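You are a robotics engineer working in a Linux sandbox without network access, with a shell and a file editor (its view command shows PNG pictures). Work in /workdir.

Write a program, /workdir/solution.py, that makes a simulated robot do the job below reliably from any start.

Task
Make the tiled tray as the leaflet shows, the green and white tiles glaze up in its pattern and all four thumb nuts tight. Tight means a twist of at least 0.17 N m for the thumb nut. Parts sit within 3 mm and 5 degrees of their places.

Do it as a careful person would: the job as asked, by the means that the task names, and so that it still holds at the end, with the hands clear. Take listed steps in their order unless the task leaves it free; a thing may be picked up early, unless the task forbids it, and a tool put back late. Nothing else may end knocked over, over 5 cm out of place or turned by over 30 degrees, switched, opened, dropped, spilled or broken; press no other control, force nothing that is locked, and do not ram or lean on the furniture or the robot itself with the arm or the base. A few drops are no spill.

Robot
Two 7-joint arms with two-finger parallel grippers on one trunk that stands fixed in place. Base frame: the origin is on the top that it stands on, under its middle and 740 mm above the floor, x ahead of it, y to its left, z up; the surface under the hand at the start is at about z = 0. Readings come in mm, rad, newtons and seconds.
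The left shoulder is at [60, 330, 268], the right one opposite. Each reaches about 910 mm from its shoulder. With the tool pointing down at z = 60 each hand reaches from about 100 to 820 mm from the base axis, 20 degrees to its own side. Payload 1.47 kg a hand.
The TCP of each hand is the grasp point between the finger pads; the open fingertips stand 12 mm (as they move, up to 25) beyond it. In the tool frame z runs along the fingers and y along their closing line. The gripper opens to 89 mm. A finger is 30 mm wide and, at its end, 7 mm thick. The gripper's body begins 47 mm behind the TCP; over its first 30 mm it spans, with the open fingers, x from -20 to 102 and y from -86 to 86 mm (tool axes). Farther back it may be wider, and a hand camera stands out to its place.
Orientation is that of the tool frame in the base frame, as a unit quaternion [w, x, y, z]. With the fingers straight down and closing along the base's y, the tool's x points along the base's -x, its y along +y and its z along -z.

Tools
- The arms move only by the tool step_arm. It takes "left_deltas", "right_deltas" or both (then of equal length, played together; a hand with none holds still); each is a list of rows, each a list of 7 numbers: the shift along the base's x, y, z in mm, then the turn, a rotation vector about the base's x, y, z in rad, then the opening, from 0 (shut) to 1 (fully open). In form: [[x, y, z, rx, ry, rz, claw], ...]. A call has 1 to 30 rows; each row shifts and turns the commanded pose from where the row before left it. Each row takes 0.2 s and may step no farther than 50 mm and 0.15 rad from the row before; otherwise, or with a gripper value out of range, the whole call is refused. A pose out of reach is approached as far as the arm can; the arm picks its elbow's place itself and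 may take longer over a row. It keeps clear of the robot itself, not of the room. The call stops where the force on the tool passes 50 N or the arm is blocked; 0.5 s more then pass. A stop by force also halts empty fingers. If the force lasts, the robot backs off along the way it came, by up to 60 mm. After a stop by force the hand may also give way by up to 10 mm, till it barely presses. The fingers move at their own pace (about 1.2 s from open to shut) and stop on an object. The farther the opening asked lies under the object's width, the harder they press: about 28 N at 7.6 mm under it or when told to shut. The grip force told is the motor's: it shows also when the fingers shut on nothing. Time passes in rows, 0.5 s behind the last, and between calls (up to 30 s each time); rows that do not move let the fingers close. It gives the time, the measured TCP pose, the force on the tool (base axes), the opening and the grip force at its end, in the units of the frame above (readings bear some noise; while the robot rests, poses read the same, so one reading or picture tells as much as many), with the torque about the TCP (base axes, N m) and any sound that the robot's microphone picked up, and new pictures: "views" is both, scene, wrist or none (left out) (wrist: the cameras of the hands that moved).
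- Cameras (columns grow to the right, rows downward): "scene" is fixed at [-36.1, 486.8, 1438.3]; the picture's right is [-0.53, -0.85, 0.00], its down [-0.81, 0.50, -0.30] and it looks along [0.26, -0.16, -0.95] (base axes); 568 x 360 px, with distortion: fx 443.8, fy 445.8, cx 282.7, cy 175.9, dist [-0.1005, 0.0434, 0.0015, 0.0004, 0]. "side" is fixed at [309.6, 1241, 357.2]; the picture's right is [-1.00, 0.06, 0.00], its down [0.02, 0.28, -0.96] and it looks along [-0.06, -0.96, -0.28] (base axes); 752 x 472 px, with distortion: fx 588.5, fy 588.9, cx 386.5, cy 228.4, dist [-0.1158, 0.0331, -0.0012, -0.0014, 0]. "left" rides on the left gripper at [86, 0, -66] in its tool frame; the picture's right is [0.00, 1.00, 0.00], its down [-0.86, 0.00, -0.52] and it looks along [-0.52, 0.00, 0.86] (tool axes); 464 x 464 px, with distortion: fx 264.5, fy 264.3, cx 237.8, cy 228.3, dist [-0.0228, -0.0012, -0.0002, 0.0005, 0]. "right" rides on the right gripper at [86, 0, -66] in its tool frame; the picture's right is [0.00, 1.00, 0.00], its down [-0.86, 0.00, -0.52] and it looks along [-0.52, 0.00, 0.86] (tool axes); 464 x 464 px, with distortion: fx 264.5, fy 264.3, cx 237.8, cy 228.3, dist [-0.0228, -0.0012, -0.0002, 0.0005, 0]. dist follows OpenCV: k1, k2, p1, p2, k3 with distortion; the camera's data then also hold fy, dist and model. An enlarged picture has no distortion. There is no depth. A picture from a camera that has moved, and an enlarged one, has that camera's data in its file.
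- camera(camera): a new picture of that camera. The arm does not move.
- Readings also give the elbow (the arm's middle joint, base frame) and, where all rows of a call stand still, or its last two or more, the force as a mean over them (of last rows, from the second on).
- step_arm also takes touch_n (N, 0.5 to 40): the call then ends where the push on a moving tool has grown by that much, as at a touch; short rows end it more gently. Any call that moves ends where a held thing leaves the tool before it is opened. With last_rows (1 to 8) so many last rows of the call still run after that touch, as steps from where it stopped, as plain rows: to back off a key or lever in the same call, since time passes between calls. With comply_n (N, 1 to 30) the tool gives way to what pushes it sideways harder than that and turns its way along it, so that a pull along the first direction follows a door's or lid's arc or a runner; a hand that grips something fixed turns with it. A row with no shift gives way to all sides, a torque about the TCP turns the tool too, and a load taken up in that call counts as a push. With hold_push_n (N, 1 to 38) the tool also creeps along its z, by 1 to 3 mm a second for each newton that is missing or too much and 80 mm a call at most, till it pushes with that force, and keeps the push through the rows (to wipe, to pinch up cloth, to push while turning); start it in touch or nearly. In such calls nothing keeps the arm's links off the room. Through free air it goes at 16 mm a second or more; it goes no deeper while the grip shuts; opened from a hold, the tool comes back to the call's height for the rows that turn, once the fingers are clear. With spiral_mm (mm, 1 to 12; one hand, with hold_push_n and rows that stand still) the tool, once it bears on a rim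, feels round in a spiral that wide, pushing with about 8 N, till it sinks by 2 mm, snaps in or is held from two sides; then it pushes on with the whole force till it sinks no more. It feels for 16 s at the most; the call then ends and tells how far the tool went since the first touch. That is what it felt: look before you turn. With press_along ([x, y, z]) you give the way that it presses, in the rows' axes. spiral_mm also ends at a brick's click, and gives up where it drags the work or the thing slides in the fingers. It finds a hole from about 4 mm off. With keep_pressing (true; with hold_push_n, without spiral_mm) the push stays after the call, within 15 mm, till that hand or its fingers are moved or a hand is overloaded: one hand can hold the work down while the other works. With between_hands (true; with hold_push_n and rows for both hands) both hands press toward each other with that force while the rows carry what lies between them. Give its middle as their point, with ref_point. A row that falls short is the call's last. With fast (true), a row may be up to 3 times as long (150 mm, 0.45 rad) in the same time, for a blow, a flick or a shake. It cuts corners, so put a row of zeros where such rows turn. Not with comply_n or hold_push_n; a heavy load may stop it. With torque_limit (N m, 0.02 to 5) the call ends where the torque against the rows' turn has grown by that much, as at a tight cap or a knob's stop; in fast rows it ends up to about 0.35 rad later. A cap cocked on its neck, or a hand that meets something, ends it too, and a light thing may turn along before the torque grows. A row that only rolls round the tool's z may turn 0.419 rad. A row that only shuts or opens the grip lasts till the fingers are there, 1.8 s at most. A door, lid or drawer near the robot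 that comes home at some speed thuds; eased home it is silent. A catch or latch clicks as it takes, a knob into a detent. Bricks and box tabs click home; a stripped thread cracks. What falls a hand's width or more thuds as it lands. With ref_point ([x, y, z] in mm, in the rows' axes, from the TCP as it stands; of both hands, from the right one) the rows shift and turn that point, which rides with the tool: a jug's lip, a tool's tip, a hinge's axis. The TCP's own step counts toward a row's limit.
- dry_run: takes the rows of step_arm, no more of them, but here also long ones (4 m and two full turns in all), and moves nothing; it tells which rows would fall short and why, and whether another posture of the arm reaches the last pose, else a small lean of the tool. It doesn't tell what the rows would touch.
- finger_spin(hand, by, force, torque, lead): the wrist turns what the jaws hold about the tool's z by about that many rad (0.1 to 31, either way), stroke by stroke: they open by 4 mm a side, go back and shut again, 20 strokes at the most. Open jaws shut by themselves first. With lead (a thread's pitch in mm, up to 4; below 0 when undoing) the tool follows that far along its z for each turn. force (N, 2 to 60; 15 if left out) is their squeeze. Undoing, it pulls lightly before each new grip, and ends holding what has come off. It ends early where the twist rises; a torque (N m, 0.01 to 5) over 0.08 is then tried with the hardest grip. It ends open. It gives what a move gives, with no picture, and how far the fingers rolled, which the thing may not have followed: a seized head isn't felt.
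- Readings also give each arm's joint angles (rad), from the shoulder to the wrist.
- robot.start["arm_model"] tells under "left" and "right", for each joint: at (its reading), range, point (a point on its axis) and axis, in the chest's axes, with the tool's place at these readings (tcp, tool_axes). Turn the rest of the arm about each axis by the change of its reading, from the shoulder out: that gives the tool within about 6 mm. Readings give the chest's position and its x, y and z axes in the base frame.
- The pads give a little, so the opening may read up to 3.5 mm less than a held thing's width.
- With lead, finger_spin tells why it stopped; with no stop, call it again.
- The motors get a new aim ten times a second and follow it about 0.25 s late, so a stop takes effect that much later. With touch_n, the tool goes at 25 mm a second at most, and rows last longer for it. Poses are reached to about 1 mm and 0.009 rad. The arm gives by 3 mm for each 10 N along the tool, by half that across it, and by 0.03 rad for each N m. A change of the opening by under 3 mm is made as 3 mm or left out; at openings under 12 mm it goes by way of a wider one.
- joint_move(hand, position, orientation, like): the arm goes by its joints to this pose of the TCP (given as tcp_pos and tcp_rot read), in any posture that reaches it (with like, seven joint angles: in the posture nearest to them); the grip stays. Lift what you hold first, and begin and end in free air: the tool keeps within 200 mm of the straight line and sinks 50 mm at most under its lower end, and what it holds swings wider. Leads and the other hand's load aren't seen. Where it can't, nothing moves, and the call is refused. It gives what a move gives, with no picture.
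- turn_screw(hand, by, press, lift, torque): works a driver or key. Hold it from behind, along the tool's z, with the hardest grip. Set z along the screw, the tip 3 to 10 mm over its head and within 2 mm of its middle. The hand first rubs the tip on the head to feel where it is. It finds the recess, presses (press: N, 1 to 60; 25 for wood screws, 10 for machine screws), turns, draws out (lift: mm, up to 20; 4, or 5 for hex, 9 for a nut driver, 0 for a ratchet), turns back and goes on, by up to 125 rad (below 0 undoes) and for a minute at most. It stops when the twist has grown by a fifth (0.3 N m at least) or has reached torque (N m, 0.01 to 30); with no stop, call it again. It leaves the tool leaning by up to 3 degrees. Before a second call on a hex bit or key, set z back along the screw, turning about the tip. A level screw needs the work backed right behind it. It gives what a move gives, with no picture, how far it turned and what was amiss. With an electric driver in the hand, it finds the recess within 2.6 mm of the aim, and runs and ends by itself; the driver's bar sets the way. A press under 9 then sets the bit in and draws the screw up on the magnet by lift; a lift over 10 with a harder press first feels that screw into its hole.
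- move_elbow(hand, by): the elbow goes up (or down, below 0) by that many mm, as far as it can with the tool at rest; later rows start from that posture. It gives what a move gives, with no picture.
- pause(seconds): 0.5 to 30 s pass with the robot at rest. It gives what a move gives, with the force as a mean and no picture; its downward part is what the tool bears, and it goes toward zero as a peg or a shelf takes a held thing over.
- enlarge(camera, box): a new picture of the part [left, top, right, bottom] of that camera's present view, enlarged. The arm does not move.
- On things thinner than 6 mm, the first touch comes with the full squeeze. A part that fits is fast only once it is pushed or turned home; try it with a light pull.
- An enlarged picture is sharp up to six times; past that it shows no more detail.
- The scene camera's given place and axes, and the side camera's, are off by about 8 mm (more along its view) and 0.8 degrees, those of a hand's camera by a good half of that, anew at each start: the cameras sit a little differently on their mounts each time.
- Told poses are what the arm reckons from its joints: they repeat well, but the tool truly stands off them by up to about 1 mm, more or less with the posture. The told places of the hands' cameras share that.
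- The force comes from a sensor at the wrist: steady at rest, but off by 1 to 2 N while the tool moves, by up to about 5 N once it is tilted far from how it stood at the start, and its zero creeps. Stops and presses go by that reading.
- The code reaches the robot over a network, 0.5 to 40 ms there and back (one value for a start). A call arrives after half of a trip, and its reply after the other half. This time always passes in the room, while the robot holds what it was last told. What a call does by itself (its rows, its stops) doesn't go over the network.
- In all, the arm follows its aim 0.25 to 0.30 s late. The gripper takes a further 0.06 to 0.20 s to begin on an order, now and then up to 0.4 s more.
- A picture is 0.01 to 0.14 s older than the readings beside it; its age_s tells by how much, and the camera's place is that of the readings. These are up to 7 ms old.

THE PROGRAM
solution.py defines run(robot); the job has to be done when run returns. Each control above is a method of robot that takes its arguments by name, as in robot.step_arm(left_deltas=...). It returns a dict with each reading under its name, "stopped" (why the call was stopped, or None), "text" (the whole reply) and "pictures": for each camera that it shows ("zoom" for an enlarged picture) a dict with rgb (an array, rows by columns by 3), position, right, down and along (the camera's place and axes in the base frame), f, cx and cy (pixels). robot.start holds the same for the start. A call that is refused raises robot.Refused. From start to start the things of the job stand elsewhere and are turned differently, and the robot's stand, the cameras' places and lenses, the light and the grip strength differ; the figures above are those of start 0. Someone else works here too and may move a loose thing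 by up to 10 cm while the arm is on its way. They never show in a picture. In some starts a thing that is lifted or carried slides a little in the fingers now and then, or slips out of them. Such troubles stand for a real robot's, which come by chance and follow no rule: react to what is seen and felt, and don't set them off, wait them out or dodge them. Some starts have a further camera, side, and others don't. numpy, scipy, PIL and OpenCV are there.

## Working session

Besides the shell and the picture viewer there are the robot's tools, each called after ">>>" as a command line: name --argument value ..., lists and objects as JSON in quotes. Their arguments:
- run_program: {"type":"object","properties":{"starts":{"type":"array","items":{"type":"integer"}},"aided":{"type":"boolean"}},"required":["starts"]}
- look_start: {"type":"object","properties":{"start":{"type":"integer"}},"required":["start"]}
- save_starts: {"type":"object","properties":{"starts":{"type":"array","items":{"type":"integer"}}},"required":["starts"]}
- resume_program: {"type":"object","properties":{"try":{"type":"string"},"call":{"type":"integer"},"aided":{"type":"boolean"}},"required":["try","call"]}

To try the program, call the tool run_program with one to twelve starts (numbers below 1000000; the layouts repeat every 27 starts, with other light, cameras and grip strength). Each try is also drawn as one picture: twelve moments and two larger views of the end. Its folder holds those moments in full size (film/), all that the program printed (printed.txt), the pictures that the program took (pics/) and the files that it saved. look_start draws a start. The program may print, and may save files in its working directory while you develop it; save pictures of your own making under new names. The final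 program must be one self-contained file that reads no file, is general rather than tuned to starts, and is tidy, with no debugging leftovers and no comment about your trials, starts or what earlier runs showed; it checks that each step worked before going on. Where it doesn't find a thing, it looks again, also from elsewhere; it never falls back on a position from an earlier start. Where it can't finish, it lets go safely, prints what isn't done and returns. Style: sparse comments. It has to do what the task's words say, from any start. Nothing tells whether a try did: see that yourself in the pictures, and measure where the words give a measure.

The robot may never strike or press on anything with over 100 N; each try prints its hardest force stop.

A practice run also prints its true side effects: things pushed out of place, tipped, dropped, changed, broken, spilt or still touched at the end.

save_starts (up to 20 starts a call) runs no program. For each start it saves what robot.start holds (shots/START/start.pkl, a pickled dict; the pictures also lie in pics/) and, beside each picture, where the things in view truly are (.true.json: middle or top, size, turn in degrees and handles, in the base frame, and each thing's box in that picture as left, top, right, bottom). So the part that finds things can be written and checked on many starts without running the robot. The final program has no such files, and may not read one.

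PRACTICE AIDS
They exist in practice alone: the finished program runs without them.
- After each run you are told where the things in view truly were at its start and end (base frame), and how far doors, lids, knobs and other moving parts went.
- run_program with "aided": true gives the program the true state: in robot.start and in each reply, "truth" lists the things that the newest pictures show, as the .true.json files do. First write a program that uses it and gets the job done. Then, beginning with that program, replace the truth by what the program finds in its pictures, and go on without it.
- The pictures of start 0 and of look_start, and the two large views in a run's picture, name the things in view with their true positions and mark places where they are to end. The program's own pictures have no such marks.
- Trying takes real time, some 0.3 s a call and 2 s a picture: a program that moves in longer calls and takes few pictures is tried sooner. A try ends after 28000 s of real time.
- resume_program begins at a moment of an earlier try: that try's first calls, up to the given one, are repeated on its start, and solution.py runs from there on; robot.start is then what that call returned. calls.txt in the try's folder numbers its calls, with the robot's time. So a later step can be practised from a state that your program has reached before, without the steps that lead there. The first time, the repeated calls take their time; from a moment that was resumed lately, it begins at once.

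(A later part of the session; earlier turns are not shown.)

View /workdir/dev/a.png

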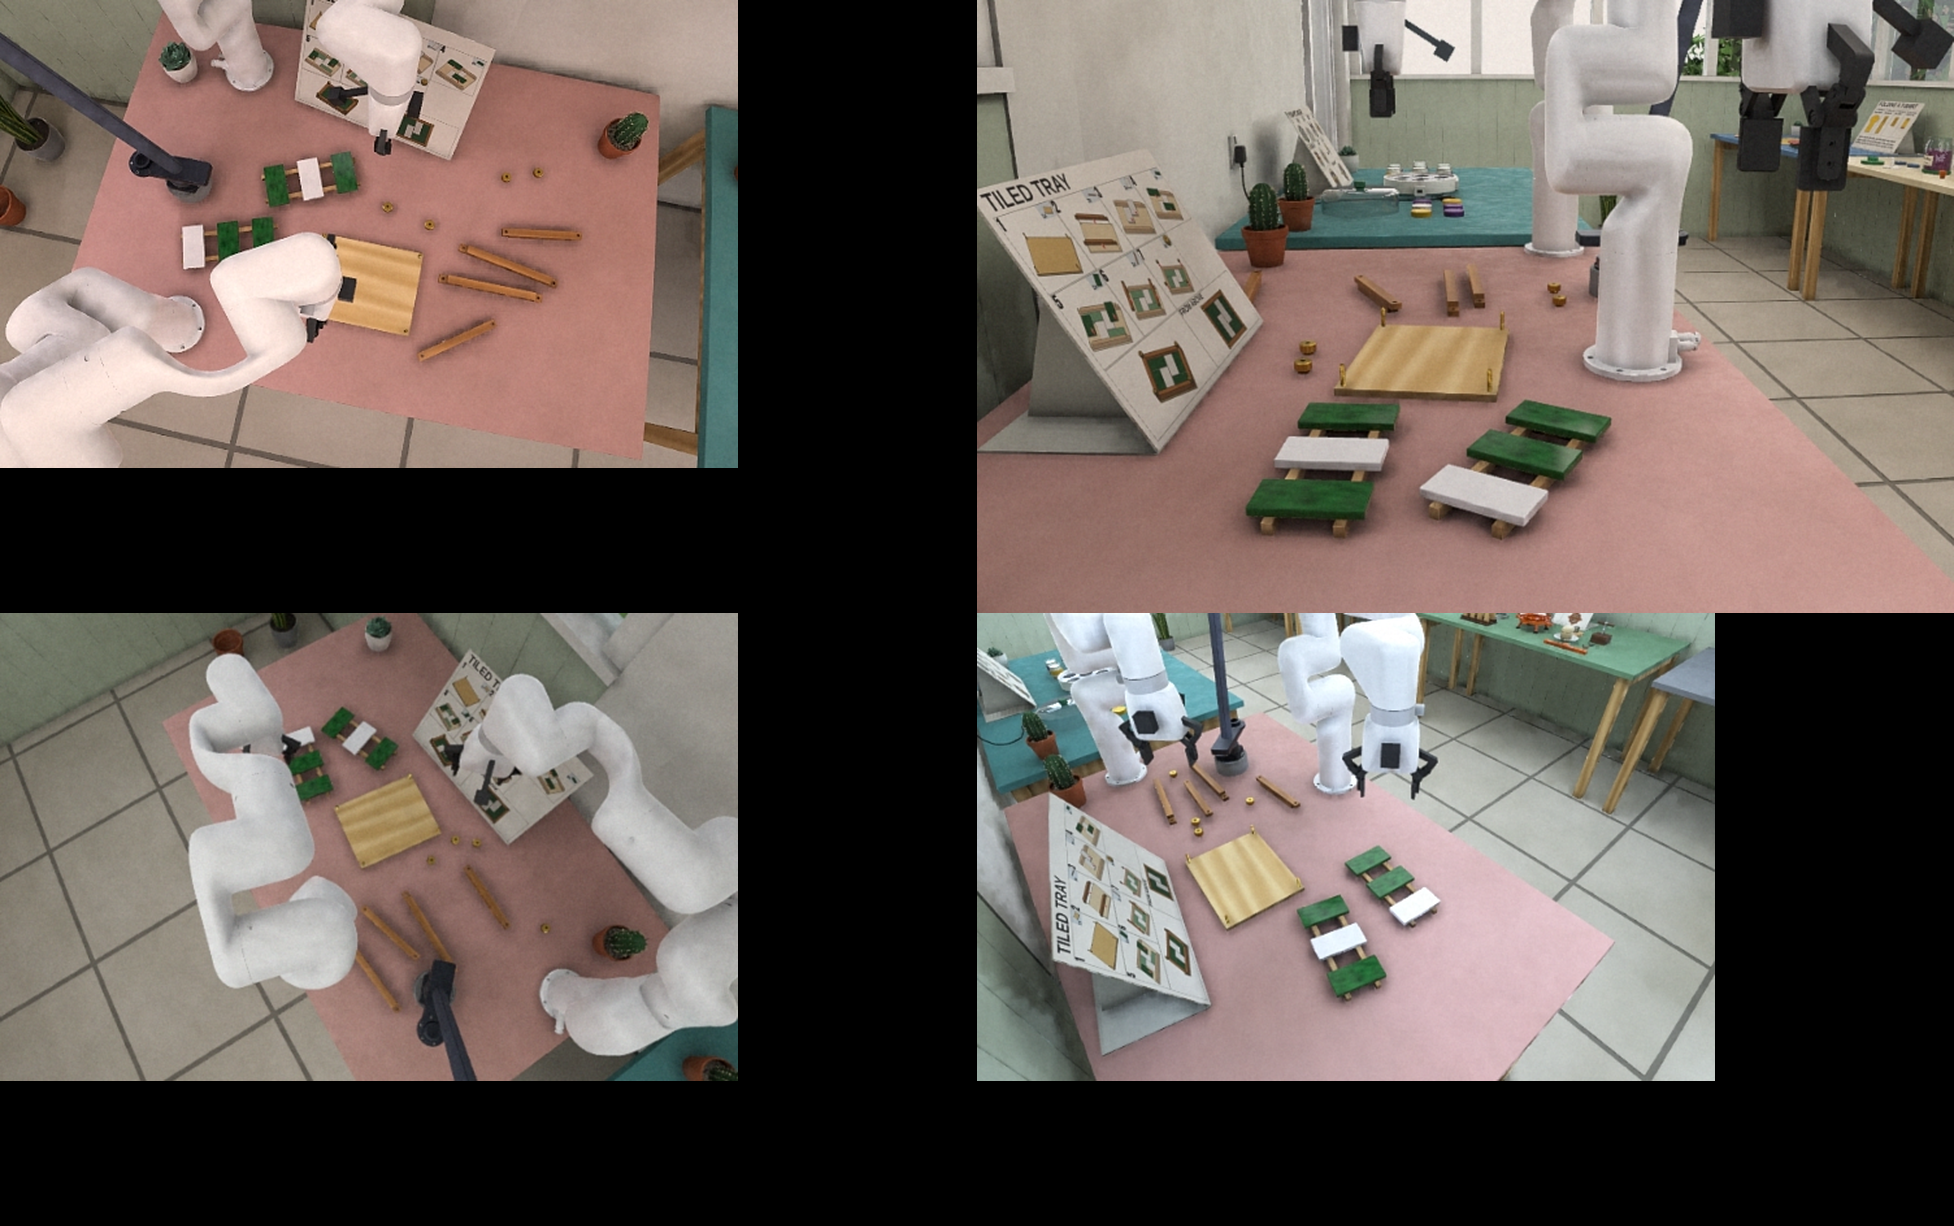

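```bash
cd /workdir && cat dev/e5.py; cut -c1-200 runs/010_start5/printed.txt | head -40; grep TOUCH runs/011_start{6,19,22}/out.txt | cut -c1-80 | head -40; python3 -c "
import pickle
S=pickle.load(open('shots/0/start.pkl','rb'));print(list(S));print({k:(v if k!='rgb' else v.shape) for k,v in S['pictures']['left'].items()})"; head -c 900 shots/0/pics/000_right.true.json; python3 --version
```

```text
def job(b,robot):
    L,R=A(b,'left'),A(b,'right')
    def tr(name):
        T=robot.camera(camera='scene')['truth']+robot.camera(camera='left')['truth']
        return [t for t in T if t['name']==name]
    def board(tag):
        t=[t for t in L.pic(tag)['truth'] if t['name']=='tray board'][0]; print('BOARD',tag,t['centre'],t['yaw'],time.time()); return np.array(t['centre'][:2]+[0]),D(t['yaw'])
    R.jm([330,-200,300],D(200))
    L.jm([330,320,280],D(180))
    c,by=board('first')
    for dx,dy,yaw in ((0,-90,120),(0,90,240),(110,0,180)):
        L.jm([330+dx,320+dy,280],D(yaw)); L.pic('cal')
    # top drag with open fingers
    p=c+[40,0,0]
    L.jm(p+[0,0,100],D(180)); L.z(45); L.z(15,1,touch_n=3); L.say('touch'); L.z(L.p[2]-2.5,1); L.say('press')
    L.line(L.p+[10,0,0],3); L.say('drag'); L.line(L.p+[20,0,0],3); L.say('drag'); L.z(150)
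    c,by=board('after top drag 30')
    L.carry(c+[0,0,80],L.yaw); L.z(45); L.z(15,1,touch_n=3); L.z(L.p[2]-4,1); L.say('press')
    L.run([[0,0,0,0,0,.03]]*10); L.yaw+=.3; L.say('turn'); L.z(150)
    c,by=board('after top turn 17')
    S=[c+Rz(by)@[u,v,0] for u in(-111,111) for v in(-86,86)]
    s=max(S,key=lambda s:s[0]-.5*s[1])
    L.grip(25); L.carry(s+[0,0,100],D(180)); L.z(70); L.z(20+25,3,touch_n=3); L.grip(0)
    L.line(L.p+[20,-10,0],3); L.say('stud drag'); c,by=board('after stud drag 20,-10')
    L.run([[0,0,0,0,0,.03]]*10); L.yaw+=.3; L.say('stud turn'); c,by=board('after stud turn 17')
    L.line(L.p+[25,-40,0],3); L.say('stud drag'); L.grip(25); L.z(150); c,by=board('after stud drag 25,-40')
    t=max(tr('green tile'),key=lambda t:t['centre'][0]+t['centre'][1]); x,y,_=t['centre']; yaw=L.best([x,y],[D(t['yaw']),D(t['yaw']+180)])
    zt=14+tip(48)
    L.grip(66); L.jm([x,y,120],yaw); L.z(zt+15); L.z(zt,5); L.grip(40); L.pic('held'); L.z(zt+45); L.carry(c+[0,0,zt+45],L.yaw); L.pic('over'); L.z(zt+6); L.z(zt-5,.8,touch_n=2.5); L.grip(60); L.z(90)
    def tile(tag):
        T=L.pic(tag)['truth']; t=min([t for t in T if t['name']=='green tile'],key=lambda t:np.linalg.norm(t['centre']-c)); print('TILE',tag,t['centre'],t['yaw'],[(t['centre'],t['yaw']) for t in T if t['name']=='tray board'])
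    tile('laid')
    for w,d in((0,[10,0,0]),(30,[0,10,0])):
        L.grip(w); L.z(19+tip(w)+6); L.z(19+tip(w)-3,.8,touch_n=2.5); L.z(L.p[2]-1,1); L.say('press'); L.line(L.p+d,2); L.say('drag'); L.z(90); tile(str(d))
    L.z(200)
jm [ 330 -200  300] [ 0.45 -0.62  0.    2.38  0.    1.38  0.1 ] [0.433, -0.621, 0.01, 2.386, 0.007, 1.375, 0.087] 3.5 None
jm [330 320 280] [ 0.04 -0.73  0.    2.51  0.    1.37  0.04] [0.033, -0.731, 0.005, 2.508, 0.002, 1.365, 0.037] 3.8 None
BOARD first [253.0, 343.0, 19.0] 10.0 1798957604.9032476
jm [330 230 280] [ 0.35 -0.66  0.    2.47  0.    1.34 -0.69] [0.358, -0.667, -0.002, 2.471, -0.002, 1.333, -0.696] 1.5 None
jm [330 410 280] [-0.29 -0.69  0.    2.48  0.    1.35  0.76] [-0.297, -0.693, 0.007, 2.487, 0.002, 1.344, 0.757] 2.4 None
jm [440 320 280] [ 0.03 -0.33  0.    2.22  0.    1.25  0.03] [0.012, -0.33, 0.012, 2.225, 0.005, 1.246, 0.021] 1.6 None
jm [293. 343. 100.] [-0.06 -0.68  0.    3.02  0.    0.8  -0.06] [-0.051, -0.675, -0.01, 3.018, -0.007, 0.801, -0.054] 1.7 None
STOP stopped in row 25 (left hand): the force on the tool changed by as much as was asked; the commanded pose now lies on the row's line, as far along as the tool got
touch 21.2 [292.9, 343.7, 21.8] [293.  343.   21.8] 88.7 0.2 [0.0, 0.2, 0.3] [-0.02, -0.01, 0.01] []
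press 22.4 [292.9, 343.7, 21.7] [293.  343.   19.3] 89.3 0.6 [-3.0, 0.1, 6.8] [-0.02, -0.05, 0.02] []
drag 23.7 [303.6, 343.4, 21.9] [303.  343.   19.3] 88.7 0.6 [-0.8, 0.6, 5.7] [-0.06, 0.01, -0.01] []
drag 25.7 [323.6, 343.0, 21.8] [323.  343.   19.3] 89.3 0.6 [-2.8, 0.0, 6.5] [-0.03, -0.04, 0.01] []
BOARD after top drag 30 [283.0, 343.0, 19.0] 10.0 1798957626.5925736
STOP stopped in row 26 (left hand): the force on the tool changed by as much as was asked; the commanded pose now lies on the row's line, as far along as the tool got
press 37.2 [283.5, 343.3, 21.9] [283. 343.  18.] 89.3 0.1 [-5.8, -0.3, 13.8] [-0.01, 0.03, 0.03] []
turn 39.7 [286.7, 343.3, 21.7] [283. 343.  18.] 89.3 0.4 [1.3, 2.1, 9.5] [0.06, 0.11, -0.27] []
BOARD after top turn 17 [283.0, 343.0, 19.0] 10.0 1798957640.3696263
grip 25 43.4 [282.8, 342.9, 150.6] [283. 343. 150.] 25.2 0.0 [-0.1, 0.1, 0.1] [-0.02, -0.01, -0.01] []
grip 0 49.9 [407.6, 277.8, 45.3] [407.2 277.6  45. ] 5.6 27.1 [-0.2, 0.5, 0.2] [-0.08, -0.06, 0.0] []
stud drag 52.0 [427.4, 268.2, 45.2] [427.2 267.6  45. ] 5.6 26.8 [-1.5, 0.8, 0.4] [0.01, 0.02, 0.02] []
BOARD after stud drag 20,-10 [301.0, 332.0, 19.0] 11.0 1798957651.0594165
stud turn 54.6 [427.7, 267.9, 45.1] [427.2 267.6  45. ] 5.6 27.4 [0.0, 0.7, 0.3] [-0.07, 0.02, 0.0] []
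BOARD after stud turn 17 [301.0, 332.0, 19.0] 11.0 1798957655.3735492
stud drag 58.4 [453.0, 227.7, 45.2] [452.2 227.6  45. ] 5.6 27.1 [-1.2, 1.1, 0.3] [-0.06, -0.15, 0.05] []
grip 25 59.5 [453.0, 227.6, 45.3] [452.2 227.6  45. ] 24.8 0.0 [-0.4, 0.6, 0.6] [-0.09, -0.06, 0.0] []
BOARD after stud drag 25,-40 [333.0, 302.0, 19.0] 6.0 1798957664.030723
grip 66 62.6 [453.1, 228.1, 150.7] [452.2 227.6 150. ] 65.5 0.1 [0.0, 0.2, -0.1] [-0.03, 0.01, 0.0] []
jm [356. 699. 120.] [-0.89  0.15  0.    2.19  0.    0.8  -1.1 ] [-0.874, 0.155, -0.024, 2.185, 0.012, 0.799, -1.114] 2.6 None
grip 40 69.3 [355.8, 698.9, 37.4] [356.  699.   37.3] 48.8 24.2 [-0.3, 0.2, 0.6] [-0.11, -0.01, 0.0] []
STOP stopped in row 12 (left hand): the force on the tool changed by as much as was asked; the commanded pose now lies on the row's line, as far along as the tool got
grip 60 79.3 [333.3, 301.6, 35.7] [333.  302.   35.7] 60.5 0.0 [-0.1, 0.4, 0.3] [-0.07, -0.01, 0.01] []
TILE laid [334.0, 302.0, 15.0] -12.0 [([333.0, 302.0, 19.0], 6.0)]
grip 0 82.2 [332.9, 301.6, 90.0] [333. 302.  90.] 0.0 22.2 [-0.2, 0.5, 0.2] [-0.09, -0.03, 0.01] []
STOP stopped in row 11 (left hand): the force on the tool changed by as much as was asked; the commanded pose now lies on the row's line, as far along as the tool got
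press 87.0 [332.9, 301.7, 43.0] [333. 302.  42.] 0.0 22.1 [-1.6, 0.3, 3.2] [-0.07, -0.01, 0.01] []
drag 88.7 [342.5, 302.5, 43.2] [343. 302.  42.] 0.0 21.9 [-2.3, 0.3, 4.2] [-0.08, 0.01, -0.01] []
TILE [10, 0, 0] [342.0, 303.0, 15.0] -12.0 [([333.0, 302.0, 19.0], 6.0)]
grip 30 91.2 [343.0, 301.5, 90.1] [343. 302.  90.] 30.1 0.0 [-0.2, 0.5, 0.1] [-0.08, -0.02, 0.0] []
STOP stopped in row 12 (left hand): the force on the tool changed by as much as was asked; the commanded pose now lies on the row's line, as far along as the tool got
press 95.9 [343.3, 302.0, 43.8] [343.  302.   42.9] 30.1 0.0 [-0.2, 0.4, 2.9] [-0.05, 0.11, 0.0] []
runs/011_start6/out.txt:TOUCH 0 0 [ 0.06 -0.17  1.17]
runs/011_start6/out.txt:TOUCH 1 0 [ 1.28 -0.17  1.17]
runs/011_start6/out.txt:TOUCH -1 0 [-0.69 -0.38  1.17]
runs/011_start6/out.txt:TOUCH 0 1 [0.31 1.24 1.07]
runs/011_start6/out.txt:TOUCH 0 -1 [ 0.65 -1.07  0.97]
runs/011_start6/out.txt:TOUCH 2 0 [ 2.94 -0.23  1.07]
runs/011_start6/out.txt:TOUCH -2 0 [-1.55 -0.03  0.97]
runs/011_start6/out.txt:TOUCH 0 2 [0.11 2.35 1.27]
runs/011_start6/out.txt:TOUCH 0 -2 [ 0.61 -2.02  1.17]
runs/011_start6/out.txt:TOUCH 3 0 [3.76 0.42 1.27]
runs/011_start6/out.txt:TOUCH 0 0 [0.37 0.1  1.17]
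runs/011_start6/out.txt:TOUCH [-1.67  0.83  5.95]
runs/011_start19/out.txt:TOUCH 0 0 [-0.12  0.08  1.11]
runs/011_start19/out.txt:TOUCH 1 0 [1.52 0.05 1.11]
runs/011_start19/out.txt:TOUCH -1 0 [-0.85  0.28  1.01]
runs/011_start19/out.txt:TOUCH 0 1 [0.29 0.91 1.11]
runs/011_start19/out.txt:TOUCH 0 -1 [ 0.05 -0.19  1.01]
runs/011_start19/out.txt:TOUCH 2 0 [ 2.4  -0.14  1.21]
runs/011_start19/out.txt:TOUCH -2 0 [-1.9   0.1   1.11]
runs/011_start19/out.txt:TOUCH 0 2 [-0.56  2.09  1.01]
runs/011_start19/out.txt:TOUCH 0 -2 [-0.03 -2.04  1.01]
runs/011_start19/out.txt:TOUCH 3 0 [2.72 0.75 1.31]
runs/011_start19/out.txt:TOUCH 0 0 [-0.45  0.47  1.21]
runs/011_start19/out.txt:TOUCH [-0.96 -1.13  5.42]
runs/011_start22/out.txt:TOUCH 0 0 [-0.19 -0.51  1.47]
runs/011_start22/out.txt:TOUCH 1 0 [ 0.55 -0.08  1.77]
runs/011_start22/out.txt:TOUCH -1 0 [-0.84  0.28  1.67]
runs/011_start22/out.txt:TOUCH 0 1 [-0.17  1.41  1.87]
runs/011_start22/out.txt:TOUCH 0 -1 [-0.07 -0.99  1.67]
runs/011_start22/out.txt:TOUCH 2 0 [2.3  0.17 1.67]
runs/011_start22/out.txt:TOUCH -2 0 [-1.86 -0.18  1.77]
runs/011_start22/out.txt:TOUCH 0 2 [-0.01  1.93  1.77]
runs/011_start22/out.txt:TOUCH 0 -2 [-0.15 -1.57  1.67]
runs/011_start22/out.txt:TOUCH 3 0 [ 3.   -0.39  1.57]
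runs/011_start22/out.txt:TOUCH 0 0 [ 0.42 -0.23  1.97]
runs/011_start22/out.txt:TOUCH [ 0.63 -0.67  5.08]
['stopped', 'text', 'clock', 'left_tcp_pos', 'left_tcp_rot', 'left_contact_force', 'left_torque', 'left_opening', 'left_grasp_force', 'left_joint angles', 'left_elbow', 'right_tcp_pos', 'right_tcp_rot', 'right_contact_force', 'right_torque', 'right_opening', 'right_grasp_force', 'right_joint angles', 'right_elbow', 'chest position', 'chest axes', 'pictures', 'arm_model']
{'position': array([-18.8, 730.1, 371.1]), 'right': array([-4.e-04,  1.e+00, -1.e-03]), 'down': array([8.556e-01, 8.000e-04, 5.177e-01]), 'along': array([ 5.177e-01, -6.000e-04, -8.556e-01]), 'f': 264.5, 'cx': 237.8, 'cy': 228.3, 'fy': 264.3, 'dist': array([-0.0228, -0.0012, -0.0002,  0.0005,  0.    ]), 'model': 'radial', 'age_s': 0.053, 'rgb': (464, 464, 3)}
{"time_s": 0.0, "things": [{"name": "tray board", "centre": [320.0, 306.0, 19.0], "size": [240.0, 190.0, 37.0], "yaw": -99.0, "tilt": 0, "foot_top_z": [0.0, 37.0], "box": [310, -17, 484, 176]}, {"name": "long rail", "centre": [243.0, -48.0, 10.0], "size": [240.0, 18.0, 20.0], "yaw": -89.0, "tilt": 0, "foot_top_z": [0.0, 20.0], "box": [16, -8, 238, 25]}, {"name": "short rail", "centre": [409.0, 14.0, 10.0], "size": [190.0, 18.0, 20.0], "yaw": -67.0, "tilt": 0, "foot_top_z": [0.0, 20.0], "box": [133, 125, 263, 193]}, {"name": "long rail", "centre": [286.0, -6.0, 10.0], "size": [240.0, 18.0, 20.0], "yaw": -89.0, "tilt": 0, "foot_top_z": [0.0, 20.0], "box": [66, 43, 275, 67]}, {"name": "short rail", "centre": [627.0, -28.0, 10.0], "size": [190.0, 18.0, 20.0], "yaw": 96.0, "tilt": 0, "foot_top_z": [0.0, 20.0], "box": [130, 267, 236, 290]}, {"name": "white tile", "centre": [412.0, 584.0, 17.0]Python 3.13.15
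```

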